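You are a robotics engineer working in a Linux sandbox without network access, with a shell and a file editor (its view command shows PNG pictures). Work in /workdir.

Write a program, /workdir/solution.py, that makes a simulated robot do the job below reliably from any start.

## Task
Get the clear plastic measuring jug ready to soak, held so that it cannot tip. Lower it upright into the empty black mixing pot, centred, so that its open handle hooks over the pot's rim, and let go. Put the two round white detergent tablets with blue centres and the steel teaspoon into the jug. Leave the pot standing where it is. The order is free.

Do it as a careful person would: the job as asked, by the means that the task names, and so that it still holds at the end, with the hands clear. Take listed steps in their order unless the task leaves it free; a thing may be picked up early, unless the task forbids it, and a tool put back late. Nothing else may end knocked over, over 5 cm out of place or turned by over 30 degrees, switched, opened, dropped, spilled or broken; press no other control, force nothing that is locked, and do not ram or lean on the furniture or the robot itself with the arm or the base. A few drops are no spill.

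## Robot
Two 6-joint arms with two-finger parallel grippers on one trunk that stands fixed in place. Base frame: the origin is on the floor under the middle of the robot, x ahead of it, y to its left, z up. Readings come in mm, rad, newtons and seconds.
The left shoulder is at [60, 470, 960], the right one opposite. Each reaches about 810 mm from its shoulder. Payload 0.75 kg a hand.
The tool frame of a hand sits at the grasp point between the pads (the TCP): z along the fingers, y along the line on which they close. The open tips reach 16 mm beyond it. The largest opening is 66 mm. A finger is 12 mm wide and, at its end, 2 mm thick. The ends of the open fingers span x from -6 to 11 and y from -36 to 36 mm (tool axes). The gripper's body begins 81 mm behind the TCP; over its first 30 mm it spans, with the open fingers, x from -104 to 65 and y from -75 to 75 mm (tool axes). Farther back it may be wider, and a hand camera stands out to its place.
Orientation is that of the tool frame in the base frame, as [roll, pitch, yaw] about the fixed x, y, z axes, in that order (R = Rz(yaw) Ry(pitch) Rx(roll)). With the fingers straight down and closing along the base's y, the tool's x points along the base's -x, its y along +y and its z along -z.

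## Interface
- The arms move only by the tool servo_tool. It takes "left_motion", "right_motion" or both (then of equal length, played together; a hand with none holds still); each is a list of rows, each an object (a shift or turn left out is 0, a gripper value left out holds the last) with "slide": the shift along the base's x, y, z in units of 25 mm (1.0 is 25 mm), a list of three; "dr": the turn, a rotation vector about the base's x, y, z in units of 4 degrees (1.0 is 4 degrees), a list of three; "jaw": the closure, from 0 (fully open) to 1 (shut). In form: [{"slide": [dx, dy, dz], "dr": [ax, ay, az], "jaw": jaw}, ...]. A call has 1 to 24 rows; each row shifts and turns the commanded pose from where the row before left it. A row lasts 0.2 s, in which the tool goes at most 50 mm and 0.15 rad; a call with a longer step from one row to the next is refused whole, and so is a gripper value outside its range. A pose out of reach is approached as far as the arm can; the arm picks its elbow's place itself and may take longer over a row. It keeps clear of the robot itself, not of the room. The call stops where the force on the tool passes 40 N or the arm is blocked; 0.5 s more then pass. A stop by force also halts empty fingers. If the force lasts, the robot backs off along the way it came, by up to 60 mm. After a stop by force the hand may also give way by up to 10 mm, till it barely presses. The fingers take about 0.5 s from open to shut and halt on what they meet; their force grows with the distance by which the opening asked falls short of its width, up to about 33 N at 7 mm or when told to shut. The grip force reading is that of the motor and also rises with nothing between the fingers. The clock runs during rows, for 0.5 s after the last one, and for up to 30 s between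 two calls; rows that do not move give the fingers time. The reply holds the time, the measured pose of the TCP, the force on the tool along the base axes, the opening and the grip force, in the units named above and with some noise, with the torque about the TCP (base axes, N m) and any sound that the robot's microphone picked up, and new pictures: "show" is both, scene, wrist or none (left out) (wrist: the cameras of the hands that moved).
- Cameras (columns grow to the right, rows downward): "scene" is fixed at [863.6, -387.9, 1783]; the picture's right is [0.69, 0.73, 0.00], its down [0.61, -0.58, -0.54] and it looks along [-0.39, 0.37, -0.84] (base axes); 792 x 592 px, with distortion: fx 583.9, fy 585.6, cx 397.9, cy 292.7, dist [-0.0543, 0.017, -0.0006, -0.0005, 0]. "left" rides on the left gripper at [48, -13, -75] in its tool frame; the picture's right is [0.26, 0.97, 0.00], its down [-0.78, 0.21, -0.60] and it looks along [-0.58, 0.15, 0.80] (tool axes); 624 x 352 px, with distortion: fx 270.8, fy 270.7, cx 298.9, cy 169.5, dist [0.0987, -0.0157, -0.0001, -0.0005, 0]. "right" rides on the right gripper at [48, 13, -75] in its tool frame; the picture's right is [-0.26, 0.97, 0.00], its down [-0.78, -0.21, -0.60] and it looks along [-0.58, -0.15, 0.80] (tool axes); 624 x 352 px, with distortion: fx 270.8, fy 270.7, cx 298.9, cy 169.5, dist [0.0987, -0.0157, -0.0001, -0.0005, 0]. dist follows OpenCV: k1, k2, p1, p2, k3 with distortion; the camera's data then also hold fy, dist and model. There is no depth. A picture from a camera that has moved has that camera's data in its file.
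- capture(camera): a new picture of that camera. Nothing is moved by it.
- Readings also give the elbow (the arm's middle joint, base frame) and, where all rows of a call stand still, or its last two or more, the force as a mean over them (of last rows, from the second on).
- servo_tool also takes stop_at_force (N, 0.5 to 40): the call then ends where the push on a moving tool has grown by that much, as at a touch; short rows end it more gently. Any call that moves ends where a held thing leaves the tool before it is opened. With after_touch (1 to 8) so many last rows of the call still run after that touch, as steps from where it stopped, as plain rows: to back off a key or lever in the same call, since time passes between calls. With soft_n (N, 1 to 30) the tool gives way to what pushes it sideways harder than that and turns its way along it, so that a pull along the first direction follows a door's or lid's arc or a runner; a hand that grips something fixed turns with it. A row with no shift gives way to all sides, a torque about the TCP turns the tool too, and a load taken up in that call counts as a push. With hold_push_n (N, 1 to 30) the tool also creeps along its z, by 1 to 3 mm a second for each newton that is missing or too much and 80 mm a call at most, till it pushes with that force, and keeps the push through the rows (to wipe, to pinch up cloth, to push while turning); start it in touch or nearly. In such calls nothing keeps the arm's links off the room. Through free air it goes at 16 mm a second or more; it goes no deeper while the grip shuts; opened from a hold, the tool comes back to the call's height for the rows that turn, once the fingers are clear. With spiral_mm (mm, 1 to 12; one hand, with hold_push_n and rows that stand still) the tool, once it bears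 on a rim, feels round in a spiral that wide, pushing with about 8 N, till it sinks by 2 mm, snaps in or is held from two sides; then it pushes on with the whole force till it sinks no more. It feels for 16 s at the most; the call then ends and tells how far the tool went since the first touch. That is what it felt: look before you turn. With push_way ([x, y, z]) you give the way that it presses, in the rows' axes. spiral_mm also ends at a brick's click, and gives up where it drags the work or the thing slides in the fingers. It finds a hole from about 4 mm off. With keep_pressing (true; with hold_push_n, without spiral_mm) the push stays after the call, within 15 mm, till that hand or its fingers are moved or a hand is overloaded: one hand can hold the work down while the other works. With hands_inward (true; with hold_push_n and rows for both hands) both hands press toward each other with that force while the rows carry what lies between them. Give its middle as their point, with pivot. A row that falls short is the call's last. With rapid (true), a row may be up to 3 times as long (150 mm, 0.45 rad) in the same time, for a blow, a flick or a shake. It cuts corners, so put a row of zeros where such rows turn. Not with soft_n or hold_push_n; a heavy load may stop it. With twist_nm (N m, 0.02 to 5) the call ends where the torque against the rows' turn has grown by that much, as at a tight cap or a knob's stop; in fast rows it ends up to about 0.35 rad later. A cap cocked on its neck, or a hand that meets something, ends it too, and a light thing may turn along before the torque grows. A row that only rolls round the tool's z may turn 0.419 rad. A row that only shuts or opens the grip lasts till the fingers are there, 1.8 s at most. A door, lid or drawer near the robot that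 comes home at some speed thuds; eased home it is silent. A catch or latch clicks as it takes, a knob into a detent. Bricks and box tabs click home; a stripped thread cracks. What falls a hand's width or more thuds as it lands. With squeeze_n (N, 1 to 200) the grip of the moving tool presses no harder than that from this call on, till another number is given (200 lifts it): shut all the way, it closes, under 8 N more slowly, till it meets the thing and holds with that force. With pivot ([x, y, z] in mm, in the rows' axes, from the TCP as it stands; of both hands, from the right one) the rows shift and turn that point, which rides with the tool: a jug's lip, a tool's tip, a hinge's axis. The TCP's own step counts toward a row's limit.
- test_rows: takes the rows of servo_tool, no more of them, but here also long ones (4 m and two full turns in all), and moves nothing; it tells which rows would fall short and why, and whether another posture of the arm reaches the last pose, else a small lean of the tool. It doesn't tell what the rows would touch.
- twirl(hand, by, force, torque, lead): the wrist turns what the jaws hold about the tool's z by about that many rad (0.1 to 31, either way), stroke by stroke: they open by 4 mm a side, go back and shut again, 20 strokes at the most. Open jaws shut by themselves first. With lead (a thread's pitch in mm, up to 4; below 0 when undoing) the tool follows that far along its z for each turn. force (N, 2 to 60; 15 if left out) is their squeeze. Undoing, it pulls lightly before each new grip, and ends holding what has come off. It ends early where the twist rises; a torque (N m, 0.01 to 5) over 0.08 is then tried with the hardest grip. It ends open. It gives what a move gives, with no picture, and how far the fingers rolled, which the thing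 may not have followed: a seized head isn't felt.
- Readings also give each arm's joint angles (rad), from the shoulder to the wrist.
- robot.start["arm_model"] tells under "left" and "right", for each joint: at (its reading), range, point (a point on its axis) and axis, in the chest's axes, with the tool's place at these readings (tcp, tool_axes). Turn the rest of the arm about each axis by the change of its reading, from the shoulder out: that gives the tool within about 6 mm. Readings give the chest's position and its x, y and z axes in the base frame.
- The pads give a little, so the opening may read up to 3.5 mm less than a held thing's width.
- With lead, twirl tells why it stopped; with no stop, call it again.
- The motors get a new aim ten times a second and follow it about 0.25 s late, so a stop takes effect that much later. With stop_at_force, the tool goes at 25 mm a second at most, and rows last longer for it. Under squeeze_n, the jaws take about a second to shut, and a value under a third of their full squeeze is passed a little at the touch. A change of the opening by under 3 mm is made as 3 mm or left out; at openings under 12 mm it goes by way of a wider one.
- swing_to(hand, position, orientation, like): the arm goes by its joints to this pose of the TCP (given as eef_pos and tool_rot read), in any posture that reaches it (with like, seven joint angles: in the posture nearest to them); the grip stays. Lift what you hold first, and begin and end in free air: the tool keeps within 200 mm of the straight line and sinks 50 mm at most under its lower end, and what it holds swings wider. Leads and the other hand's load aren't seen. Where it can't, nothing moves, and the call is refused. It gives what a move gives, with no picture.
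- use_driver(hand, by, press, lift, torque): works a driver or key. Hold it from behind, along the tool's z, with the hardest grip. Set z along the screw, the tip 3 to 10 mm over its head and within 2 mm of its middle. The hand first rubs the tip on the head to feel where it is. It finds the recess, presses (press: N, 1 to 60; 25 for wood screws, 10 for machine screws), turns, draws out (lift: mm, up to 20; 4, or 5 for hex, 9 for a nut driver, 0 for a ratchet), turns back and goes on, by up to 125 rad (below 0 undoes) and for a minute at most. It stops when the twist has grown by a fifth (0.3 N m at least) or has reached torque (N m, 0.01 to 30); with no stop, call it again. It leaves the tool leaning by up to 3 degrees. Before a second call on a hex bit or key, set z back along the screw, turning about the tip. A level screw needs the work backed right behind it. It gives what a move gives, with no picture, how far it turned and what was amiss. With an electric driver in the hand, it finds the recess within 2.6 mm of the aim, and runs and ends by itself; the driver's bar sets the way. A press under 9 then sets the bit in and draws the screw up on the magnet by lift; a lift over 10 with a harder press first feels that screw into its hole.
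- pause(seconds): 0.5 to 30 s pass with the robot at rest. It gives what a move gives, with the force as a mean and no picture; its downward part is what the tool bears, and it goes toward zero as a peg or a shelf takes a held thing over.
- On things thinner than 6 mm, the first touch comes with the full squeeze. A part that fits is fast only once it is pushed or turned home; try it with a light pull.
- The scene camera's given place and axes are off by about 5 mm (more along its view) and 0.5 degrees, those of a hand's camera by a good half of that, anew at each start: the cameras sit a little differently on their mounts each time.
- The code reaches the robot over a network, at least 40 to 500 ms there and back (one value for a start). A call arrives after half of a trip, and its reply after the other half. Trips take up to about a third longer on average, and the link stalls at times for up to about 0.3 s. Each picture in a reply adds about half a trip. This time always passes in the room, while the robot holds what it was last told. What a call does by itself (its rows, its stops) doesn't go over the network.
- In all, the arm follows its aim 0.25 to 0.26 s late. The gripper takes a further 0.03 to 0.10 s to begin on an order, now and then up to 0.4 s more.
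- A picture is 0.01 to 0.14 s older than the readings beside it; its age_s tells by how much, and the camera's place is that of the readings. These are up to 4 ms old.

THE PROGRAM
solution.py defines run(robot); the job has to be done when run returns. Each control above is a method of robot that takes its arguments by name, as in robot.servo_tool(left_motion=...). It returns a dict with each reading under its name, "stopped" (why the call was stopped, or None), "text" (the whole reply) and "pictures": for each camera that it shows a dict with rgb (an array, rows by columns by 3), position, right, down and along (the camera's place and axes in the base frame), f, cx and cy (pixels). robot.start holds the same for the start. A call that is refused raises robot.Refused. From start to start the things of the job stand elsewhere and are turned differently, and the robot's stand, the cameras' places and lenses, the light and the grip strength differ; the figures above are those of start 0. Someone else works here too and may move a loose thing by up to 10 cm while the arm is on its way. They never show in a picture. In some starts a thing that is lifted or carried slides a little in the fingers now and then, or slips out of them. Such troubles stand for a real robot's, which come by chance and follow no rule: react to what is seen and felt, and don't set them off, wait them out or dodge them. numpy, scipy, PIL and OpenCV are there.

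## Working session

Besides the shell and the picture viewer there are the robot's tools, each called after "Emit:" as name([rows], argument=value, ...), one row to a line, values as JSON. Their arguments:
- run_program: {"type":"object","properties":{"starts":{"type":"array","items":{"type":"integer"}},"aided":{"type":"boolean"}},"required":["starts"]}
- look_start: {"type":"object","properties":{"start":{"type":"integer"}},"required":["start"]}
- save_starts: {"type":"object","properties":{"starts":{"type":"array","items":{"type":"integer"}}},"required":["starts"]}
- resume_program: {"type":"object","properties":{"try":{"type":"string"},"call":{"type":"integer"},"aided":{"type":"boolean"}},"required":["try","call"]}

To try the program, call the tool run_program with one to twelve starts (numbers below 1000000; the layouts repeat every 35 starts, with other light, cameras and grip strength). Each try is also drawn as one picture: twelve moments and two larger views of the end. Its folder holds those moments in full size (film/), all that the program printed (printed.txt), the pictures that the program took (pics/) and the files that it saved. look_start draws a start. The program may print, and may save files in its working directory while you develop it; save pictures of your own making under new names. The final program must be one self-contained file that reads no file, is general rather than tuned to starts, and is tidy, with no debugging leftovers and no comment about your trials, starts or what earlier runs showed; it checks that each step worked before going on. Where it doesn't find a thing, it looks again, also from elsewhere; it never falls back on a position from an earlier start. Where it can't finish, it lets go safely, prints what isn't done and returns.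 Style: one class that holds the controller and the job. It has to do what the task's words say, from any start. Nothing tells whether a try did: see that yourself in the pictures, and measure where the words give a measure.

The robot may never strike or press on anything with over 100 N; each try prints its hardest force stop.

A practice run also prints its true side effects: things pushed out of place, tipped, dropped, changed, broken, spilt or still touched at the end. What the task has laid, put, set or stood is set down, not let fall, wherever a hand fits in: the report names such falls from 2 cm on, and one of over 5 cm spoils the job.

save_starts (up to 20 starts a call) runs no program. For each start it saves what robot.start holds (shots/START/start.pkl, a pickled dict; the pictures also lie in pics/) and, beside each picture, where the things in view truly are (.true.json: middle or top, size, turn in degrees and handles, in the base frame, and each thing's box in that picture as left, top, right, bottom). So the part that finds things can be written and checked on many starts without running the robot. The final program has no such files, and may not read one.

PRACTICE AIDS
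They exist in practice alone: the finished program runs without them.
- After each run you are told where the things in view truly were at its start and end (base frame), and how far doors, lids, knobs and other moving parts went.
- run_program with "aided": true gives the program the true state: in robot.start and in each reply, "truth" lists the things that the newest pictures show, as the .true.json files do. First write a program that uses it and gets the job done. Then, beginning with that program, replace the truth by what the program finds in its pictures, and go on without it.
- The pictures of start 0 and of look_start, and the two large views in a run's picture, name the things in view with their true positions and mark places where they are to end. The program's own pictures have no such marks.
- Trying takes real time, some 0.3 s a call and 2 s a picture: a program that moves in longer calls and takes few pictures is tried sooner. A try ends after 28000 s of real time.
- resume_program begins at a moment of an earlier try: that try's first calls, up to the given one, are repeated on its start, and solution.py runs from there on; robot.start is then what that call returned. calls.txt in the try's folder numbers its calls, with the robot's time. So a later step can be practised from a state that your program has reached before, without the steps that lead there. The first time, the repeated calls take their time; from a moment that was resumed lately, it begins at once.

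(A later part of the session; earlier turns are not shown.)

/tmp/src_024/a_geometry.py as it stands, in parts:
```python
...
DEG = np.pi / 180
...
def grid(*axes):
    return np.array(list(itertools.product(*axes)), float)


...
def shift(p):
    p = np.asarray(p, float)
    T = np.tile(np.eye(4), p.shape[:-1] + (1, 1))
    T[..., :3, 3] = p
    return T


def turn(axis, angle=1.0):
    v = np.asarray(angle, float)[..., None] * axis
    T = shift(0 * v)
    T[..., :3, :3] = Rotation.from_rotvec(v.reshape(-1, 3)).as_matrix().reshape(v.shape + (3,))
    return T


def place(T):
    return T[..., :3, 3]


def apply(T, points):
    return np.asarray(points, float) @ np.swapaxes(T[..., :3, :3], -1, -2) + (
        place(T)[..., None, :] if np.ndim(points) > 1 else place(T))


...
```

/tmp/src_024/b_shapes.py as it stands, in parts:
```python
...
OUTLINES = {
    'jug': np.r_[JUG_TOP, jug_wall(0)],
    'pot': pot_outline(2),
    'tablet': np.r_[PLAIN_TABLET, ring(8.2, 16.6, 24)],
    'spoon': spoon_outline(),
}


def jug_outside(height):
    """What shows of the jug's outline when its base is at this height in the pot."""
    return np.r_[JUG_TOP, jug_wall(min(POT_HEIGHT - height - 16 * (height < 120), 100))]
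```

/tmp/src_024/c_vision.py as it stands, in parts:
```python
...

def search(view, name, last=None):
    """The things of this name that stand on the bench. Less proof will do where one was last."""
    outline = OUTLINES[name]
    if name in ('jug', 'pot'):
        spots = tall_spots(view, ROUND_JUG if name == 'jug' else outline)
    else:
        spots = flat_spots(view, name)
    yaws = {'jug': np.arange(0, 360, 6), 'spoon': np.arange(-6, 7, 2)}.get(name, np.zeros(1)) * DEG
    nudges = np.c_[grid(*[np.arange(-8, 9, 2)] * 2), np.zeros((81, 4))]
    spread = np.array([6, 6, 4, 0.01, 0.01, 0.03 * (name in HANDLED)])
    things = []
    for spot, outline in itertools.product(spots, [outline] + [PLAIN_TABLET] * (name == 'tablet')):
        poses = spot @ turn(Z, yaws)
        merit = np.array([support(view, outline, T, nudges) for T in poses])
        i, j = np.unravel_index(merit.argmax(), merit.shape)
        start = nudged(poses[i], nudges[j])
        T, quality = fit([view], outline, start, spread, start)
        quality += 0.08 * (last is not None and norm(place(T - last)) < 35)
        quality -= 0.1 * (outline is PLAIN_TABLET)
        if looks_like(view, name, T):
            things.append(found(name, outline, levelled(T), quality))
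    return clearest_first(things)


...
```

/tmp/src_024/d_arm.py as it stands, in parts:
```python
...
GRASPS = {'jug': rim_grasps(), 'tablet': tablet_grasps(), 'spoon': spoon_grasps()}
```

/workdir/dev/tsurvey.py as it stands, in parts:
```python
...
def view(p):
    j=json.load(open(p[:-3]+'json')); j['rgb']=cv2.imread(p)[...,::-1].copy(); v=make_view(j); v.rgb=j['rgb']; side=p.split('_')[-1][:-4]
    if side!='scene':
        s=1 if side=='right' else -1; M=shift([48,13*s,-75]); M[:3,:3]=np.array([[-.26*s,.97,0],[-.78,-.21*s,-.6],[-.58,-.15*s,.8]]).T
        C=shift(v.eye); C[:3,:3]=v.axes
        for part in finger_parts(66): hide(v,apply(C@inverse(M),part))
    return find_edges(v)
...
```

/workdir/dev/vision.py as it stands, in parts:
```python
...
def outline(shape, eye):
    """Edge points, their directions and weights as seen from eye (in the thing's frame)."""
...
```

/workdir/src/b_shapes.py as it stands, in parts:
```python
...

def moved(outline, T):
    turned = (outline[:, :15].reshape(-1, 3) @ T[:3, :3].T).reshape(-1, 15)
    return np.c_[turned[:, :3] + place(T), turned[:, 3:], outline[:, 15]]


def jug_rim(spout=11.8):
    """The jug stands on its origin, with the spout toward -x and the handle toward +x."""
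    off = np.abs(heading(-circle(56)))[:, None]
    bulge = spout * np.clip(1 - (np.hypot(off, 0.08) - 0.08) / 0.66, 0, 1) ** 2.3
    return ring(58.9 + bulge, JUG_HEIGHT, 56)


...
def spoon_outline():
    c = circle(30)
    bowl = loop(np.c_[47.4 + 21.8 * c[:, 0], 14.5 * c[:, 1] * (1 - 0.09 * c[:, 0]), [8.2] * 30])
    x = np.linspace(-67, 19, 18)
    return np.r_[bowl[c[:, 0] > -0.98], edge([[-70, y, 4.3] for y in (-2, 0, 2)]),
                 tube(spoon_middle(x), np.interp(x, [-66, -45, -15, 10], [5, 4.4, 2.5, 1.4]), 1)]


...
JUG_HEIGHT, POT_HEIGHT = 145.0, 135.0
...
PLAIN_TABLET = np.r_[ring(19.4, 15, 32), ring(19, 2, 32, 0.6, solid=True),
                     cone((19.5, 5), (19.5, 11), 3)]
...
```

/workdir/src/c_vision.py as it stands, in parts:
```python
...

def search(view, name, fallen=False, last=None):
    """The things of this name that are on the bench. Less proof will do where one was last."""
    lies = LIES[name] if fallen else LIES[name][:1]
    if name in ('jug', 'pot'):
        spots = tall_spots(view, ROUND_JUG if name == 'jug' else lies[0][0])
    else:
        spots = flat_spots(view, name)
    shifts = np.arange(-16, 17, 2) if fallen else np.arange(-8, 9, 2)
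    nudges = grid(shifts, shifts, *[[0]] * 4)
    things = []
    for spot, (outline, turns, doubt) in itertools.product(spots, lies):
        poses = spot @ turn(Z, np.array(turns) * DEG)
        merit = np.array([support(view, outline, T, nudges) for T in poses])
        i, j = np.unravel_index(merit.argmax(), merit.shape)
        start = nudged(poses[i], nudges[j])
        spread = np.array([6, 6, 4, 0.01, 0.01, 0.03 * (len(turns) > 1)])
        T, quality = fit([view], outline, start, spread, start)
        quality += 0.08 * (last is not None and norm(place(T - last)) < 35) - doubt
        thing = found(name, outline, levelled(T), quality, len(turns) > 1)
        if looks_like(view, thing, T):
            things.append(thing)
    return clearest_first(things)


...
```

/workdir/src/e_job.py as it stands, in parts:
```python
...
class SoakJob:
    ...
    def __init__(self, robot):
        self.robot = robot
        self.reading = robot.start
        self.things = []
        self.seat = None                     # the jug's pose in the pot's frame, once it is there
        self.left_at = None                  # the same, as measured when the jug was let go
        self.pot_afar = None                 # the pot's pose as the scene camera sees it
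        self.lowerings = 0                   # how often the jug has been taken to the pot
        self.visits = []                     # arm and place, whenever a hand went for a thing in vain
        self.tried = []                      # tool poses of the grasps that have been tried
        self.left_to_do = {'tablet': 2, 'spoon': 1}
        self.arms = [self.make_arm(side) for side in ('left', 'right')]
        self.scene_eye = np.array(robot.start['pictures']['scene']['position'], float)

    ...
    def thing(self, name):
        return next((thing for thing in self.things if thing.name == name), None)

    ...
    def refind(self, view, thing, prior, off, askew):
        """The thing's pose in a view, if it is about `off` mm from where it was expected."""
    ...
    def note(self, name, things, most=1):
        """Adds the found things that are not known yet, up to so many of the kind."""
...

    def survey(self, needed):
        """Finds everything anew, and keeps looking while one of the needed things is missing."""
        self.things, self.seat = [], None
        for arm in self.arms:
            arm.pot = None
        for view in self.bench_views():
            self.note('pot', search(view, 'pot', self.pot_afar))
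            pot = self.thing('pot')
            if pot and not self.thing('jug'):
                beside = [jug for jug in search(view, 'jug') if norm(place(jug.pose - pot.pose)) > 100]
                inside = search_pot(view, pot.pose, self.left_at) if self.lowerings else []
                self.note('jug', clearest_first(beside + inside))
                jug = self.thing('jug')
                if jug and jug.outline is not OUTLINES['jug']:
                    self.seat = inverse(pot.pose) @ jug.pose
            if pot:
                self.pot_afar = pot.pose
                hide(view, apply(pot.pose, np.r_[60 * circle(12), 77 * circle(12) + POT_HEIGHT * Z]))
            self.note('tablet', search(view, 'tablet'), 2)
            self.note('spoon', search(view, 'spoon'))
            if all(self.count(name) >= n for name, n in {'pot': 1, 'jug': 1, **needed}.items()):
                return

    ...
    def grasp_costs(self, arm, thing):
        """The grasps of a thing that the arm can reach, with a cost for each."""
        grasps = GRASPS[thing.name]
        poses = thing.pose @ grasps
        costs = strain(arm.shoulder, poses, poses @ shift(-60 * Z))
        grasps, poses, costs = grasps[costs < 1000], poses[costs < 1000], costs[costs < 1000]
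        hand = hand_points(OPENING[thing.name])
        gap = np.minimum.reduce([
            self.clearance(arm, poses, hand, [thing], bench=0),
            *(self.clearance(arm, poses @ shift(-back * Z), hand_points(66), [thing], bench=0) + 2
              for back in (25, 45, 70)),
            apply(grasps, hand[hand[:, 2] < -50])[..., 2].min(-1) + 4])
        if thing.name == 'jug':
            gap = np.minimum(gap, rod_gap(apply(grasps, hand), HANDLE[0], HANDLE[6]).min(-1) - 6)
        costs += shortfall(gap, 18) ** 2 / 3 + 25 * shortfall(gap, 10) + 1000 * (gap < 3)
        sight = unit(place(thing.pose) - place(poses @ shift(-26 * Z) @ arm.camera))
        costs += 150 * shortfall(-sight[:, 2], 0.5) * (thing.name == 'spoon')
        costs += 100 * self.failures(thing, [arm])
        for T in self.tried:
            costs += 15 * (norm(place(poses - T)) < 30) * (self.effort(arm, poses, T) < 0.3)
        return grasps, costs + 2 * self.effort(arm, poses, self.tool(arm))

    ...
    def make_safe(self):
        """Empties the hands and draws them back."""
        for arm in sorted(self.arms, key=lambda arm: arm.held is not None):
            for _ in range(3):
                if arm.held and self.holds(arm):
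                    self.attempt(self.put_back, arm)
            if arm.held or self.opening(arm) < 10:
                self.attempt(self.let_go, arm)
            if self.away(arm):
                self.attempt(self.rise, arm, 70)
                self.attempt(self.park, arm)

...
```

```bash
cd /workdir && cat > /tmp/e1.py <<'EOF'
import sys,shutil; sys.path.insert(0,'dev'); from ed import *
shutil.copy('/tmp/src_024/b_shapes.py',H); shutil.copy('/tmp/src_024/c_vision.py',V)
sub(H,'def jug_rim(spout','''def moved(outline, T):
    turned = (outline[:, :15].reshape(-1, 3) @ T[:3, :3].T).reshape(-1, 15)
    return np.c_[turned[:, :3] + place(T), turned[:, 3:], outline[:, 15]]


def jug_rim(spout''')
sub(H,"""    'spoon': spoon_outline(),
}
""","""    'spoon': spoon_outline(),
}
UPTURNED = {                                 # as they may lie after a fall
    'tablet': PLAIN_TABLET,
    'spoon': moved(spoon_outline(), shift(13.5 * Z) @ turn(Y, 4 * DEG) @ turn(X, np.pi)),
}
""")
sub(V,'def search(view, name, last=None):','def search(view, name, fallen=False, last=None):')
sub(V,"""    outline = OUTLINES[name]
""","""    outlines = [OUTLINES[name], UPTURNED[name]] if fallen else [OUTLINES[name]]
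""")
sub(V,"ROUND_JUG if name == 'jug' else outline)","ROUND_JUG if name == 'jug' else OUTLINES[name])")
sub(V,"""    nudges = np.c_[grid(*[np.arange(-8, 9, 2)] * 2), np.zeros((81, 4))]
""","""    shifts = np.arange(-16, 17, 2) if fallen else np.arange(-8, 9, 2)
    nudges = grid(shifts, shifts, *[[0]] * 4)
""")
sub(V,"itertools.product(spots, [outline] + [PLAIN_TABLET] * (name == 'tablet'))","itertools.product(spots, outlines)")
sub(J,"""        self.left_to_do = {'tablet': 2, 'spoon': 1}
""","""        self.fallen = set()                  # names of the things that may have fallen
        self.left_to_do = {'tablet': 2, 'spoon': 1}
""")
sub(J,"""            self.note('pot', search(view, 'pot', self.pot_afar))
            pot = self.thing('pot')
""","""            if self.thing('pot'):
                self.anchor(view, self.thing('pot'))
            else:
                self.note('pot', search(view, 'pot', last=self.pot_afar))
            pot = self.thing('pot')
""")
sub(J,"""            self.note('tablet', search(view, 'tablet'), 2)
            self.note('spoon', search(view, 'spoon'))
""","""            for name, most in (('tablet', 2), ('spoon', 1)):
                self.note(name, search(view, name, name in self.fallen), most)
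""")
sub(J,"""    def survey(self, needed):""",'''    def anchor(self, view, pot):
        """Shifts a view so that it sees the pot where the pot is known to be."""
        T = self.refind(view, pot, pot.pose, 20, 0.04)
        if T is not None:
            view.eye = view.eye + apply(pot.pose - T, POT_HEIGHT / 2 * Z) * [1, 1, 0]

    def survey(self, needed):''')
sub(J,"""        for arm in sorted(self.arms, key=lambda arm: arm.held is not None):
""","""        self.fallen |= {arm.held.name for arm in self.arms if arm.held}
        for arm in sorted(self.arms, key=lambda arm: arm.held is not None):
""")
sub(J,"""        grasps = GRASPS[thing.name]
""","""        grasps = GRASPS[thing.name]
        if thing.outline is UPTURNED['spoon']:       # its handle is off the bench further back
            grasps = shift(-28 * X) @ grasps
""")
EOF
python3 /tmp/e1.py && sh dev/build.sh && python3 dev/shoves.py 2>&1 | tail -30; cat dev/reachmc.py
```

```text
023_start80 c111 spoon [ 697. -220.] -> [ 671. -169.] d 57 shoulder 687
023_start80 c188 tablet [643. -92.] -> [586. -66.] d 62 shoulder 669
023_start81 c105 tablet [ 643. -163.] -> [ 570. -194.] d 79 shoulder 587
023_start81 c171 spoon [ 698. -238.] -> [ 661. -263.] d 44 shoulder 642
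023_start82 c75 tablet [444. 102.] -> [467. 117.] d 27 shoulder 546
023_start83 c97 tablet [ 488. -170.] -> [ 454. -107.] d 71 shoulder 543
023_start83 c151 spoon [ 598. -274.] -> [ 554. -222.] d 68 shoulder 560
023_start84 c116 tablet [643. -92.] -> [ 584. -153.] d 84 shoulder 619
023_start85 c83 tablet [ 528. -135.] -> [ 500. -154.] d 33 shoulder 549
023_start86 c8 jug [571. 129.] -> [619. 187.] d 75 shoulder 627
023_start86 c104 tablet [ 486. -115.] -> [524. -42.] d 82 shoulder 637
023_start86 c226 pot [323.  62.] -> [291.  88.] d 41 shoulder 447
024_start88 c84 tablet [ 607. -370.] -> [ 586. -340.] d 36 shoulder 549
024_start88 c208 spoon [ 707. -284.] -> [ 691. -302.] d 24 shoulder 659
024_start89 c82 tablet [549. -85.] -> [ 525. -125.] d 46 shoulder 586
024_start89 c110 tablet [643. -92.] -> [ 708. -159.] d 93 shoulder 724
024_start91 c73 tablet [515. -93.] -> [447. -51.] d 79 shoulder 577
024_start91 c124 tablet [515. -93.] -> [ 548. -132.] d 51 shoulder 600
024_start92 c106 tablet [ 643. -163.] -> [ 584. -188.] d 64 shoulder 602
024_start93 c87 tablet [ 585. -211.] -> [ 558. -155.] d 62 shoulder 596
024_start93 c181 spoon [ 655. -240.] -> [ 638. -265.] d 30 shoulder 620
024_start94 c86 tablet [ 500. -134.] -> [ 491. -165.] d 32 shoulder 535
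024_start94 c203 spoon [ 606. -199.] -> [ 521. -198.] d 85 shoulder 543
024_start95 c77 tablet [ 494. -139.] -> [486. -88.] d 51 shoulder 579
024_start96 c157 tablet [ 643. -163.] -> [ 582. -152.] d 61 shoulder 618
024_start97 c85 tablet [ 540. -109.] -> [ 495. -164.] d 71 shoulder 539
024_start98 c84 tablet [ 510. -112.] -> [ 472. -128.] d 41 shoulder 543
024_start98 c92 tablet [643. -92.] -> [678. -36.] d 66 shoulder 760
024_start99 c71 tablet [643. -92.] -> [ 574. -107.] d 70 shoulder 635
78
"""which moved things can the planner not handle? usage: reachmc.py a b n"""
import sys
exec(open('/workdir/dev/fake.py').read().split("if __name__")[0])
import builtins,copy
tot={'tablet':0,'spoon':0}; bad=[]
for i in range(int(sys.argv[1]),int(sys.argv[2])):
    j=Fake(i); j.survey({}); j.seat_jug(); j.survey({}); r=np.random.default_rng(i)
    small=[t for t in j.things if t.name in('tablet','spoon')]
    base=list(j.things); order=sorted(small,key=lambda t:(t.name=='spoon',place(t.pose)[0]))
    for k,th in enumerate(order):
        j.things=[t for t in base if not any(t is o for o in order[:k])]; T0=th.pose; n=0
        while n<int(sys.argv[3]):
            a=r.uniform(0,6.28); T=shift(r.uniform(50,100)*np.array([np.cos(a),np.sin(a),0]))@T0
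            P=np.concatenate([apply(T,circle(8)*rad+x*X+5*Z) for x,rad,h in DRUMS[th.name]])
            d=min(norm(place(T)-a.shoulder) for a in j.arms); jug=j.thing('jug'); pot=j.thing('pot')
            if not(j.gap(j.arms[0],P,[th])>5 and box_gap(P,*j.box)>15 and j.on_bench(P) and d<810): continue
            n+=1; tot[th.name]+=1; th.pose=T
            try:
                arm,g=j.plan_loading(j.arms,th); b=to_joints(arm.shoulder,T@g)[2]
                if b<0.42: bad.append((i,th.name,'bend%.2f'%b,int(d),0,0))
            except RuntimeError:
                bad.append((i,th.name,'FAIL',int(d),int(norm(place(T-pot.pose)[:2])),int(norm((apply(jug.pose,95*X)-place(T))[:2]))))
        th.pose=T0
builtins.print(tot)
for k in('tablet','spoon'):
    builtins.print(k,'low bend',sorted((b[3],b[2][4:]) for b in bad if b[1]==k and b[2]!='FAIL'))
    builtins.print(k,'fail (shoulder,pot,handle,layout)',sorted((*b[3:],b[0]) for b in bad if b[1]==k and b[2]=='FAIL'))
```

```bash
cd /workdir && python3 dev/shoves.py 2>&1 | grep -v "^02[345]" | awk '{print}' | cut -c1-100 | head -50
```

```text
014_start2 c96 tablet [ 433. -118.] -> [ 509. -153.] d 83 shoulder 557
014_start5 c62 pot [ 416. -116.] -> [ 413. -146.] d 30 shoulder 480
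014_start5 c70 tablet [ 643. -163.] -> [ 694. -121.] d 66 shoulder 729
016_start19 c9 jug [566. 136.] -> [654. 151.] d 89 shoulder 674
018_start11 c65 tablet [ 489. -235.] -> [ 539. -270.] d 61 shoulder 527
018_start19 c196 pot [426. -36.] -> [418. -56.] d 21 shoulder 548
018_start22 c83 tablet [ 643. -163.] -> [ 691. -181.] d 51 shoulder 700
018_start33 c89 spoon [ 557. -191.] -> [ 514. -103.] d 97 shoulder 591
019_start38 c117 spoon [ 721. -240.] -> [ 685. -286.] d 58 shoulder 658
019_start45 c77 pot [478. -17.] -> [491. -34.] d 21 shoulder 613
019_start45 c188 spoon [ 696. -220.] -> [ 738. -266.] d 62 shoulder 714
019_start54 c57 tablet [549. -85.] -> [601. -42.] d 67 shoulder 695
020_start62 c7 jug [589.  48.] -> [542.  11.] d 59 shoulder 666
020_start66 c142 tablet [542. -76.] -> [552. -57.] d 21 shoulder 648
020_start66 c161 tablet [608. -57.] -> [630. -41.] d 27 shoulder 719
021_start62 c7 jug [589.  48.] -> [618. 129.] d 86 shoulder 654
021_start71 c141 tablet [ 575. -206.] -> [ 498. -136.] d 104 shoulder 558
021_start73 c139 spoon [ 721. -241.] -> [ 690. -219.] d 38 shoulder 684
021_start76 c75 tablet [ 546. -137.] -> [ 494. -124.] d 53 shoulder 562
021_start76 c78 tablet [ 494. -124.] -> [ 460. -116.] d 34 shoulder 542
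021_start77 c99 tablet [643. -92.] -> [ 678. -132.] d 53 shoulder 710
78
```

Emit:
run_program(starts=[100,101,102,103,104,105,106,107,108,109,110,111])

```text
start 100: the program ran to its end; ended at 333 s after 186 calls; force stops 0; side effects: none; picture: runs/026_start100/film.png
truly, at the start (base frame, mm): measuring jug middle [556.0, 210.0, 932.0], turned 72.0 degrees; mixing pot middle [416.0, 33.0, 927.0], turned 108.0 degrees; detergent tablet middle [643.0, -92.0, 868.0], turned 45.0 degrees; detergent tablet middle [532.0, -190.0, 868.0], turned 71.0 degrees; teaspoon middle [723.0, -202.0, 867.0], turned 128.0 degrees
truly, at the end (base frame, mm): measuring jug middle [424.0, 53.0, 962.0], turned 70.0 degrees; mixing pot middle [417.0, 36.0, 927.0], turned 108.0 degrees; detergent tablet middle [405.0, 22.0, 903.0], turned 154.0 degrees; teaspoon middle [422.0, 41.0, 945.0], turned 99.0 degrees
truly, parts that move: front right carcass screw slides from -1 (shut) to 23 (open) mm: 0 at the start, 0 to 0 on the way, 0 at the end; vice jaw slides from -2 (shut) to 55 (open) mm: -2 at the start, -2 to -2 on the way, -2 at the end; vice handle turns from 0 (shut) to 4900 (open) degrees: 0 at the start, 0 to 0 on the way, 0 at the end; back right carcass screw slides from -1 (shut) to 23 (open) mm: 0 at the start, 0 to 0 on the way, 0 at the end; sealant gun rod slides from -1 (shut) to 70 (open) mm: -0 at the start, -0 to -0 on the way, -0 at the end; sealant gun trigger slides from 0 (shut) to 20 (open) mm: -0 at the start, -0 to -0 on the way, -0 at the end
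Trouble: stopped in row 6 (right hand): the held thing left the tool; the commanded pose is now the measured one
Trouble: stopped in row 6 (right hand): the held thing left the tool; the commanded pose is now the measured one
Done: the jug stands in the pot, with both tablets and the teaspoon in it.

start 101: the program ran to its end; ended at 252 s after 154 calls; force stops 0; side effects: none; picture: runs/026_start101/film.png
truly, at the start (base frame, mm): measuring jug middle [458.0, 231.0, 932.0], turned 78.0 degrees; mixing pot middle [405.0, -9.0, 927.0], turned -54.0 degrees; detergent tablet middle [608.0, -57.0, 868.0], turned 45.0 degrees; detergent tablet middle [542.0, -76.0, 868.0], turned 2.0 degrees; teaspoon middle [575.0, -211.0, 867.0], turned 23.0 degrees; vice handle middle [497.0, -507.0, 777.0], turned to 0.0 degrees (shut 0.0, open 4900.0); vice jaw middle [582.0, -422.0, 813.0], slid to -2.0 (shut -2.0, open 55.0)
truly, at the end (base frame, mm): measuring jug middle [409.0, 7.0, 952.0], turned 77.0 degrees; mixing pot middle [407.0, -10.0, 927.0], turned -53.0 degrees; detergent tablet middle [372.0, -17.0, 904.0], turned -66.0 degrees; detergent tablet middle [408.0, -34.0, 893.0], turned -88.0 degrees; teaspoon middle [404.0, 24.0, 950.0], turned -89.0 degrees; vice handle middle [497.0, -507.0, 777.0], turned to 0.0 degrees (shut 0.0, open 4900.0)
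truly, parts that move: vice handle turns from 0 (shut) to 4900 (open) degrees: 0 at the start, 0 to 0 on the way, 0 at the end; vice jaw slides from -2 (shut) to 55 (open) mm: -2 at the start, -2 to -2 on the way, -2 at the end; front right carcass screw slides from -1 (shut) to 23 (open) mm: 0 at the start, 0 to 0 on the way, 0 at the end; back right carcass screw slides from -1 (shut) to 23 (open) mm: 0 at the start, 0 to 0 on the way, 0 at the end; sealant gun rod slides from -1 (shut) to 70 (open) mm: -0 at the start, -0 to -0 on the way, -0 at the end
Trouble: the jug is not where it was
Done: the jug stands in the pot, with both tablets and the teaspoon in it.

start 102: the program ran to its end; ended at 444 s after 227 calls; force stops 0; side effects: none; picture: runs/026_start102/film.png
truly, at the start (base frame, mm): measuring jug middle [482.0, 122.0, 932.0], turned 46.0 degrees; mixing pot middle [416.0, -98.0, 927.0], turned 22.0 degrees; detergent tablet middle [643.0, -163.0, 868.0], turned 45.0 degrees; detergent tablet middle [482.0, -223.0, 868.0], turned 113.0 degrees; teaspoon middle [612.0, -269.0, 867.0], turned 179.0 degrees
truly, at the end (base frame, mm): measuring jug middle [433.0, -85.0, 962.0], turned 38.0 degrees; mixing pot middle [419.0, -97.0, 927.0], turned 22.0 degrees; detergent tablet middle [434.0, -117.0, 901.0], turned -162.0 degrees; detergent tablet middle [397.0, -95.0, 902.0], turned 166.0 degrees; teaspoon middle [426.0, -69.0, 959.0], turned 99.0 degrees
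truly, parts that move: front right carcass screw slides from -1 (shut) to 23 (open) mm: 0 at the start, 0 to 0 on the way, 0 at the end; back right carcass screw slides from -1 (shut) to 23 (open) mm: 0 at the start, 0 to 0 on the way, 0 at the end; vice jaw slides from -2 (shut) to 55 (open) mm: -2 at the start, -2 to -2 on the way, -2 at the end; vice handle turns from 0 (shut) to 4900 (open) degrees: 0 at the start, 0 to 0 on the way, 0 at the end; sealant gun rod slides from -1 (shut) to 70 (open) mm: -0 at the start, -0 to -0 on the way, -0 at the end
Trouble: the tablet is not in the fingers
Trouble: stopped in row 6 (right hand): the held thing left the tool; the commanded pose is now the measured one
Trouble: stopped in row 5 (right hand): the held thing left the tool; the commanded pose is now the measured one
Trouble: stopped in row 7 (right hand): the held thing left the tool; the commanded pose is now the measured one
Done: the jug stands in the pot, with both tablets and the teaspoon in it.

start 103: the program ran to its end; ended at 281 s after 143 calls; force stops 0; side effects: none; picture: runs/026_start103/film.png
truly, at the start (base frame, mm): measuring jug middle [530.0, 231.0, 932.0], turned -38.0 degrees; mixing pot middle [451.0, 1.0, 927.0], turned 142.0 degrees; detergent tablet middle [643.0, -92.0, 868.0], turned 45.0 degrees; detergent tablet middle [551.0, -73.0, 868.0], turned 78.0 degrees; teaspoon middle [557.0, -191.0, 867.0], turned -124.0 degrees
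truly, at the end (base frame, mm): measuring jug middle [451.0, -18.0, 963.0], turned -100.0 degrees; mixing pot middle [454.0, 0.0, 927.0], turned 142.0 degrees; detergent tablet middle [467.0, 29.0, 914.0], turned 21.0 degrees; detergent tablet middle [450.0, -12.0, 902.0], turned 64.0 degrees; teaspoon middle [449.0, 7.0, 946.0], turned 35.0 degrees
truly, parts that move: front right carcass screw slides from -1 (shut) to 23 (open) mm: 0 at the start, 0 to 0 on the way, 0 at the end; vice jaw slides from -2 (shut) to 55 (open) mm: -2 at the start, -2 to -2 on the way, -2 at the end; vice handle turns from 0 (shut) to 4900 (open) degrees: 0 at the start, 0 to 0 on the way, 0 at the end; sealant gun rod slides from -1 (shut) to 70 (open) mm: -0 at the start, -0 to -0 on the way, -0 at the end; back right carcass screw slides from -1 (shut) to 23 (open) mm: 0 at the start, 0 to 0 on the way, 0 at the end
Done: the jug stands in the pot, with both tablets and the teaspoon in it.

start 104: the program ran to its end; ended at 905 s after 447 calls; force stops 0; side effects: water jug tipped; picture: runs/026_start104/film.png
truly, at the start (base frame, mm): measuring jug middle [510.0, 210.0, 932.0], turned -101.0 degrees; mixing pot middle [322.0, 41.0, 927.0], turned 126.0 degrees; detergent tablet middle [643.0, -92.0, 868.0], turned 45.0 degrees; detergent tablet middle [484.0, -163.0, 868.0], turned 90.0 degrees; teaspoon middle [645.0, -277.0, 867.0], turned 100.0 degrees
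truly, at the end (base frame, mm): measuring jug middle [132.0, 1089.0, 48.0], turned -179.0 degrees; mixing pot middle [322.0, 41.0, 927.0], turned 126.0 degrees; detergent tablet middle [643.0, -92.0, 868.0], turned 45.0 degrees; detergent tablet middle [484.0, -163.0, 868.0], turned 90.0 degrees; teaspoon middle [645.0, -277.0, 867.0], turned 100.0 degrees
truly, parts that move: front right carcass screw slides from -1 (shut) to 23 (open) mm: 0 at the start, 0 to 0 on the way, 0 at the end; vice jaw slides from -2 (shut) to 55 (open) mm: -2 at the start, -2 to -2 on the way, -2 at the end; vice handle turns from 0 (shut) to 4900 (open) degrees: 0 at the start, 0 to 0 on the way, 0 at the end
Trouble: stopped in row 8 (left hand): the held thing left the tool; the commanded pose is now the measured one
Trouble: the pot or the jug is not seen
Trouble: the pot or the jug is not seen
Trouble: the pot or the jug is not seen
Trouble: the pot or the jug is not seen
Trouble: the pot or the jug is not seen
Trouble: the pot or the jug is not seen
Trouble: the pot or the jug is not seen
Trouble: the pot or the jug is not seen
Trouble: the pot or the jug is not seen
Trouble: the pot or the jug is not seen
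Trouble: the pot or the jug is not seen
Trouble: the pot or the jug is not seen
Trouble: the pot or the jug is not seen
Not done: the jug is not seen standing upright in the pot; 2 tablet(s) still on the bench; 1 spoon(s) still on the bench

start 105: the program ran to its end; ended at 269 s after 136 calls; force stops 0; side effects: none; picture: runs/026_start105/film.png
truly, at the start (base frame, mm): measuring jug middle [549.0, 142.0, 932.0], turned -129.0 degrees; mixing pot middle [358.0, 16.0, 927.0], turned 127.0 degrees; detergent tablet middle [643.0, -92.0, 868.0], turned 45.0 degrees; detergent tablet middle [519.0, -119.0, 868.0], turned -168.0 degrees; teaspoon middle [635.0, -246.0, 867.0], turned 149.0 degrees
truly, at the end (base frame, mm): measuring jug middle [347.0, 2.0, 951.0], turned -131.0 degrees; mixing pot middle [358.0, 14.0, 927.0], turned 127.0 degrees; detergent tablet middle [344.0, 6.0, 891.0], turned 123.0 degrees; detergent tablet middle [359.0, 42.0, 893.0], turned 67.0 degrees; teaspoon middle [352.0, 13.0, 934.0], turned 134.0 degrees
truly, parts that move: front right carcass screw slides from -1 (shut) to 23 (open) mm: 0 at the start, 0 to 0 on the way, 0 at the end; back right carcass screw slides from -1 (shut) to 23 (open) mm: 0 at the start, 0 to 0 on the way, 0 at the end; vice jaw slides from -2 (shut) to 55 (open) mm: -2 at the start, -2 to -2 on the way, -2 at the end; vice handle turns from 0 (shut) to 4900 (open) degrees: 0 at the start, 0 to 0 on the way, 0 at the end; sealant gun rod slides from -1 (shut) to 70 (open) mm: -0 at the start, -0 to -0 on the way, -0 at the end
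Trouble: the jug is not where it was
Done: the jug stands in the pot, with both tablets and the teaspoon in it.

start 106: the program ran to its end; ended at 244 s after 144 calls; force stops 0; side effects: none; picture: runs/026_start106/film.png
truly, at the start (base frame, mm): measuring jug middle [525.0, 89.0, 932.0], turned 136.0 degrees; mixing pot middle [351.0, -61.0, 927.0], turned 6.0 degrees; detergent tablet middle [643.0, -233.0, 868.0], turned 45.0 degrees; detergent tablet middle [575.0, -206.0, 868.0], turned -127.0 degrees; teaspoon middle [721.0, -269.0, 867.0], turned 63.0 degrees
truly, at the end (base frame, mm): measuring jug middle [339.0, -51.0, 952.0], turned 132.0 degrees; mixing pot middle [351.0, -62.0, 927.0], turned 5.0 degrees; teaspoon middle [350.0, -42.0, 945.0], turned -102.0 degrees
truly, parts that move: front right carcass screw slides from -1 (shut) to 23 (open) mm: 0 at the start, 0 to 0 on the way, 0 at the end; back right carcass screw slides from -1 (shut) to 23 (open) mm: 0 at the start, 0 to 0 on the way, 0 at the end; vice jaw slides from -2 (shut) to 55 (open) mm: -2 at the start, -2 to -2 on the way, -2 at the end; sealant gun rod slides from -1 (shut) to 70 (open) mm: -0 at the start, -0 to -0 on the way, -0 at the end; vice handle turns from 0 (shut) to 4900 (open) degrees: 0 at the start, 0 to 0 on the way, 0 at the end
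Trouble: the jug is not where it was
Done: the jug stands in the pot, with both tablets and the teaspoon in it.

start 107: the program ran to its end; ended at 309 s after 146 calls; force stops 0; side effects: none; picture: runs/026_start107/film.png
truly, at the start (base frame, mm): measuring jug middle [496.0, 189.0, 932.0], turned 20.0 degrees; mixing pot middle [341.0, 35.0, 927.0], turned -67.0 degrees; detergent tablet middle [608.0, -57.0, 868.0], turned 45.0 degrees; detergent tablet middle [433.0, -118.0, 868.0], turned 59.0 degrees; teaspoon middle [515.0, -11.0, 867.0], turned -117.0 degrees; vice handle middle [497.0, -507.0, 777.0], turned to 0.0 degrees (shut 0.0, open 4900.0); vice jaw middle [582.0, -422.0, 813.0], slid to -2.0 (shut -2.0, open 55.0)
truly, at the end (base frame, mm): measuring jug middle [358.0, 41.0, 960.0], turned 29.0 degrees; mixing pot middle [342.0, 34.0, 927.0], turned -67.0 degrees; detergent tablet middle [358.0, 50.0, 899.0], turned 64.0 degrees; detergent tablet middle [344.0, 14.0, 901.0], turned 58.0 degrees; teaspoon middle [343.0, 39.0, 943.0], turned 36.0 degrees; vice handle middle [497.0, -507.0, 777.0], turned to 0.0 degrees (shut 0.0, open 4900.0)
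truly, parts that move: vice handle turns from 0 (shut) to 4900 (open) degrees: 0 at the start, 0 to 0 on the way, 0 at the end; vice jaw slides from -2 (shut) to 55 (open) mm: -2 at the start, -2 to -2 on the way, -2 at the end; front right carcass screw slides from -1 (shut) to 23 (open) mm: 0 at the start, 0 to 0 on the way, 0 at the end; back right carcass screw slides from -1 (shut) to 23 (open) mm: 0 at the start, 0 to 0 on the way, 0 at the end; sealant gun rod slides from -1 (shut) to 70 (open) mm: -0 at the start, -0 to -0 on the way, -0 at the end
Trouble: the jug is not where it was
Done: the jug stands in the pot, with both tablets and the teaspoon in it.

start 108: the program ran to its end; ended at 251 s after 150 calls; force stops 0; side effects: none; picture: runs/026_start108/film.png
truly, at the start (base frame, mm): measuring jug middle [573.0, 109.0, 932.0], turned 126.0 degrees; mixing pot middle [371.0, 6.0, 927.0], turned -72.0 degrees; detergent tablet middle [643.0, -92.0, 868.0], turned 45.0 degrees; detergent tablet middle [537.0, -182.0, 868.0], turned -122.0 degrees; teaspoon middle [721.0, -240.0, 867.0], turned -29.0 degrees
truly, at the end (base frame, mm): measuring jug middle [361.0, 18.0, 952.0], turned 130.0 degrees; mixing pot middle [372.0, 5.0, 927.0], turned -75.0 degrees; detergent tablet middle [357.0, 27.0, 891.0], turned 80.0 degrees; detergent tablet middle [394.0, 13.0, 892.0], turned 16.0 degrees; teaspoon middle [363.0, 11.0, 936.0], turned -106.0 degrees
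truly, parts that move: front right carcass screw slides from -1 (shut) to 23 (open) mm: 0 at the start, 0 to 0 on the way, 0 at the end; back right carcass screw slides from -1 (shut) to 23 (open) mm: 0 at the start, 0 to 0 on the way, 0 at the end; front left carcass screw slides from -1 (shut) to 23 (open) mm: 0 at the start, 0 to 0 on the way, 0 at the end; vice jaw slides from -2 (shut) to 55 (open) mm: -2 at the start, -2 to -2 on the way, -2 at the end; vice handle turns from 0 (shut) to 4900 (open) degrees: 0 at the start, 0 to 0 on the way, 0 at the end; sealant gun rod slides from -1 (shut) to 70 (open) mm: -0 at the start, -0 to -0 on the way, -0 at the end; sealant gun trigger slides from 0 (shut) to 20 (open) mm: -0 at the start, -0 to -0 on the way, -0 at the end
Trouble: the jug is not where it was
Done: the jug stands in the pot, with both tablets and the teaspoon in it.

start 109: the program ran to its end; ended at 284 s after 171 calls; force stops 0; side effects: none; picture: runs/026_start109/film.png
truly, at the start (base frame, mm): measuring jug middle [584.0, 136.0, 932.0], turned 130.0 degrees; mixing pot middle [404.0, 38.0, 927.0], turned 75.0 degrees; detergent tablet middle [643.0, -92.0, 868.0], turned 45.0 degrees; detergent tablet middle [569.0, -74.0, 868.0], turned -48.0 degrees; teaspoon middle [570.0, -195.0, 867.0], turned 125.0 degrees
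truly, at the end (base frame, mm): measuring jug middle [393.0, 50.0, 962.0], turned 115.0 degrees; mixing pot middle [401.0, 34.0, 927.0], turned 74.0 degrees; detergent tablet middle [377.0, 22.0, 902.0], turned 72.0 degrees; detergent tablet middle [413.0, 59.0, 902.0], turned 18.0 degrees; teaspoon middle [397.0, 39.0, 945.0], turned 86.0 degrees
truly, parts that move: front right carcass screw slides from -1 (shut) to 23 (open) mm: 0 at the start, 0 to 0 on the way, 0 at the end; back right carcass screw slides from -1 (shut) to 23 (open) mm: 0 at the start, 0 to 0 on the way, 0 at the end; vice jaw slides from -2 (shut) to 55 (open) mm: -2 at the start, -2 to -2 on the way, -2 at the end; sealant gun rod slides from -1 (shut) to 70 (open) mm: -0 at the start, -0 to -0 on the way, -0 at the end; vice handle turns from 0 (shut) to 4900 (open) degrees: 0 at the start, 0 to 0 on the way, 0 at the end
Trouble: stopped in row 7 (left hand): the held thing left the tool; the commanded pose is now the measured one
Trouble: the jug is not where it was
Done: the jug stands in the pot, with both tablets and the teaspoon in it.

start 110: the program ran to its end; ended at 1132 s after 448 calls; force stops 0; side effects: none; picture: runs/026_start110/film.png
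truly, at the start (base frame, mm): measuring jug middle [524.0, 85.0, 932.0], turned 51.0 degrees; mixing pot middle [416.0, -116.0, 927.0], turned 48.0 degrees; detergent tablet middle [643.0, -163.0, 868.0], turned 45.0 degrees; detergent tablet middle [514.0, -238.0, 868.0], turned 103.0 degrees; teaspoon middle [731.0, -242.0, 867.0], turned -91.0 degrees
truly, at the end (base frame, mm): measuring jug middle [734.0, 141.0, 940.0], turned 76.0 degrees; mixing pot middle [411.0, -121.0, 927.0], turned 49.0 degrees; detergent tablet middle [643.0, -163.0, 868.0], turned 45.0 degrees; detergent tablet middle [514.0, -238.0, 868.0], turned 103.0 degrees; teaspoon middle [731.0, -242.0, 867.0], turned -91.0 degrees
truly, parts that move: front right carcass screw slides from -1 (shut) to 23 (open) mm: 0 at the start, 0 to 0 on the way, 0 at the end; back right carcass screw slides from -1 (shut) to 23 (open) mm: 0 at the start, 0 to 0 on the way, 0 at the end; front left carcass screw slides from -1 (shut) to 23 (open) mm: 0 at the start, 0 to 0 on the way, 0 at the end; vice jaw slides from -2 (shut) to 55 (open) mm: -2 at the start, -2 to -2 on the way, -2 at the end
Trouble: a pose is out of reach
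Trouble: a pose is out of reach
Trouble: the jug is not where it was
Trouble: a pose is out of reach
Trouble: a pose is out of reach
Trouble: a pose is out of reach
Trouble: a pose is out of reach
Trouble: a pose is out of reach
Trouble: a pose is out of reach
Trouble: a pose is out of reach
Trouble: a pose is out of reach
Trouble: a pose is out of reach
Trouble: a pose is out of reach
Trouble: the pot or the jug is not seen
Not done: the jug is not seen standing upright in the pot; 2 tablet(s) still on the bench; 1 spoon(s) still on the bench

start 111: the program ran to its end; ended at 302 s after 151 calls; force stops 0; side effects: none; picture: runs/026_start111/film.png
truly, at the start (base frame, mm): measuring jug middle [526.0, 196.0, 932.0], turned 85.0 degrees; mixing pot middle [369.0, 61.0, 927.0], turned -125.0 degrees; detergent tablet middle [643.0, -92.0, 868.0], turned 45.0 degrees; detergent tablet middle [546.0, -137.0, 868.0], turned -58.0 degrees; teaspoon middle [674.0, -267.0, 867.0], turned -43.0 degrees
truly, at the end (base frame, mm): measuring jug middle [378.0, 75.0, 962.0], turned 64.0 degrees; mixing pot middle [370.0, 60.0, 927.0], turned -125.0 degrees; detergent tablet middle [379.0, 35.0, 902.0], turned 14.0 degrees; teaspoon middle [356.0, 85.0, 958.0], turned -108.0 degrees
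truly, parts that move: front right carcass screw slides from -1 (shut) to 23 (open) mm: 0 at the start, 0 to 0 on the way, 0 at the end; vice jaw slides from -2 (shut) to 55 (open) mm: -2 at the start, -2 to -2 on the way, -2 at the end; back right carcass screw slides from -1 (shut) to 23 (open) mm: 0 at the start, 0 to 0 on the way, 0 at the end; vice handle turns from 0 (shut) to 4900 (open) degrees: 0 at the start, 0 to 0 on the way, 0 at the end; sealant gun rod slides from -1 (shut) to 70 (open) mm: -0 at the start, -0 to -0 on the way, -0 at the end
Trouble: stopped in row 8 (left hand): the held thing left the tool; the commanded pose is now the measured one
Done: the jug stands in the pot, with both tablets and the teaspoon in it.
```

```bash
cd /workdir && cp -r src /tmp/src_026 && for s in 101 105 106 107 108; do echo == $s; grep -n "PRINT\|track jug\| jug \[" runs/026_start$s/log.txt | head -9 | cut -c1-170; done
```

```text
== 101
8:   3.6 c2     jug [459.3 214.3 860.7 | 0.0 0.0 78.9]
15:   3.6 c2     > size_up left jug [-11.4 56.3 141.0 | -174.6 -44.9 -171.8]
22:  10.8 c5       track jug d005 q=0.71 [463.7 222.6 861.6 | -2.2 -2.4 77.5] moved [4.4 8.3 0.9] [ 1.9 -2.7 -1.4]
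24:  10.8 c5     > close_in left jug [-17.3 54.8 141.0 | -174.6 -44.9 -165.8] 75 30
28:  13.3 c7       track jug d007 q=0.16 [450.8 227.6 861.6 | -2.2 -3.2 77.3] moved [-12.9   5.    0.1] [ 0.8 -0.1 -0.2]
29:  13.3 c7       track jug d007 q=0.69 [431.9 191.0 859.0 | -2.6 -1.4 77.3] moved [-31.9 -31.6  -2.6] [-1.  -0.2 -0.2]
30:  13.3 c7   PRINT Trouble: the jug is not where it was
38:  20.3 c10    jug [423.0 179.1 860.4 | 0.0 0.0 79.1]
45:  20.3 c10    > size_up left jug [-17.3 54.8 141.0 | -174.6 -44.9 -165.8]
== 105
6:   0.0 c1     jug [562.3 146.6 861.0 | 0.0 0.0 -131.1]
13:   0.0 c1     > size_up left jug [26.2 -51.9 143.0 | -175.3 -35.9 27.2]
20:   7.9 c4       track jug d004 q=0.78 [557.1 151.2 863.2 | 0.7 -0.2 -131.8] moved [-5.2  4.6  2.2] [-0.7 -0.4 -0.7]
22:   7.9 c4     > close_in left jug [26.2 -51.9 143.0 | -175.3 -35.9 27.2] 75 30
26:  10.8 c6       track jug d006 q=0.78 [555.0 148.1 866.1 | 1.3 -1.1 -131.8] moved [-2.1 -3.1  3. ] [-1.   0.2 -0.1]
30:  13.7 c8       track jug d008 q=0.18 [555.2 146.1 867.4 | 1.6 -1.2 -133.1] moved [ 0.2 -2.   1.2] [-0.2 -0.2 -1.3]
31:  13.7 c8       track jug d008 q=0.24 [551.8 140.4 866.1 | 1.3 -1.2 -132.4] moved [-3.1 -7.7 -0. ] [-0.1  0.  -0.6]
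32:  13.7 c8   PRINT Trouble: the jug is not where it was
40:  21.1 c11    jug [609.5 84.4 860.0 | 0.0 0.0 -127.4]
== 106
8:   3.6 c2     jug [524.2 82.5 861.6 | 0.0 0.0 136.7]
15:   3.6 c2     > size_up left jug [43.1 38.1 141.0 | -174.6 -44.9 128.2]
22:  10.7 c5       track jug d005 q=0.70 [533.9 75.7 860.2 | 0.9 0.3 136.1] moved [ 9.6 -6.9 -1.4] [-0.8  0.4 -0.6]
24:  10.7 c5     > close_in left jug [43.1 38.1 141.0 | -174.6 -44.9 128.2] 75 30
28:  13.2 c7       track jug d007 q=0.14 [533.1 77.6 857.2 | 0.8 0.2 135.9] moved [-0.8  2.  -3.1] [ 0.1 -0.  -0.3]
29:  13.2 c7       track jug d007 q=0.26 [509.3 97.4 866.2 | 0.6 1.7 135.2] moved [-24.6  21.7   5.9] [-0.8 -1.2 -0.9]
30:  13.2 c7   PRINT Trouble: the jug is not where it was
38:  20.1 c10    jug [575.5 88.9 861.7 | 0.0 0.0 133.6]
45:  20.1 c10    > size_up left jug [43.1 38.1 141.0 | -174.6 -44.9 128.2]
== 107
8:   4.0 c2     jug [485.7 179.1 864.2 | 0.0 0.0 19.4]
15:   4.0 c2     > size_up left jug [-31.4 48.9 143.0 | -175.3 -35.9 -146.8]
22:  11.7 c5       track jug d005 q=0.77 [496.4 185.6 857.3 | -0.3 -3.7 19.8] moved [10.7  6.5 -6.9] [ 1.  -3.6  0.4]
24:  11.7 c5     > close_in left jug [-26.2 51.9 143.0 | -175.3 -35.9 -152.8] 75 30
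28:  15.1 c7       track jug d007 q=0.21 [496.8 200.8 849.9 | 0.1 -4.1 19.4] moved [ 0.4 15.2 -7.5] [ 0.5 -0.2 -0.4]
29:  15.1 c7       track jug d007 q=0.80 [457.3 232.7 855.5 | -0.1 -3.9 21.2] moved [-39.1  47.1  -1.9] [ 0.2 -0.1  1.4]
30:  15.1 c7   PRINT Trouble: the jug is not where it was
38:  22.1 c10    jug [449.9 228.9 863.1 | 0.0 0.0 20.5]
45:  22.1 c10    > size_up left jug [-26.2 51.9 143.0 | -175.3 -35.9 -152.8]
== 108
6:   0.0 c1     jug [582.4 101.0 861.1 | 0.0 0.0 125.9]
13:   0.0 c1     > size_up left jug [36.2 45.3 142.4 | -175.1 -38.9 140.9]
20:   7.9 c4       track jug d004 q=0.75 [579.4 87.6 869.5 | 2.4 1.4 127.8] moved [ -3.  -13.4   8.4] [-2.6  1.1  1.9]
22:   7.9 c4     > close_in left jug [36.2 45.3 142.4 | -175.1 -38.9 140.9] 75 30
26:  10.3 c6       track jug d006 q=0.74 [580.2 93.2 869.2 | 2.7 1.7 128.8] moved [ 0.8  5.6 -0.3] [-0.4  0.1  1. ]
30:  12.7 c8       track jug d008 q=0.11 [581.1 94.1 869.4 | 2.7 1.9 128.7] moved [0.9 0.9 0.2] [-0.2 -0.1 -0.1]
31:  12.7 c8       track jug d008 q=0.16 [575.0 88.4 866.1 | 2.6 1.7 129.1] moved [-5.2 -4.8 -3.1] [ 0.1 -0.   0.2]
32:  12.7 c8   PRINT Trouble: the jug is not where it was
40:  19.9 c11    jug [647.2 140.1 860.9 | 0.0 0.0 123.6]
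```

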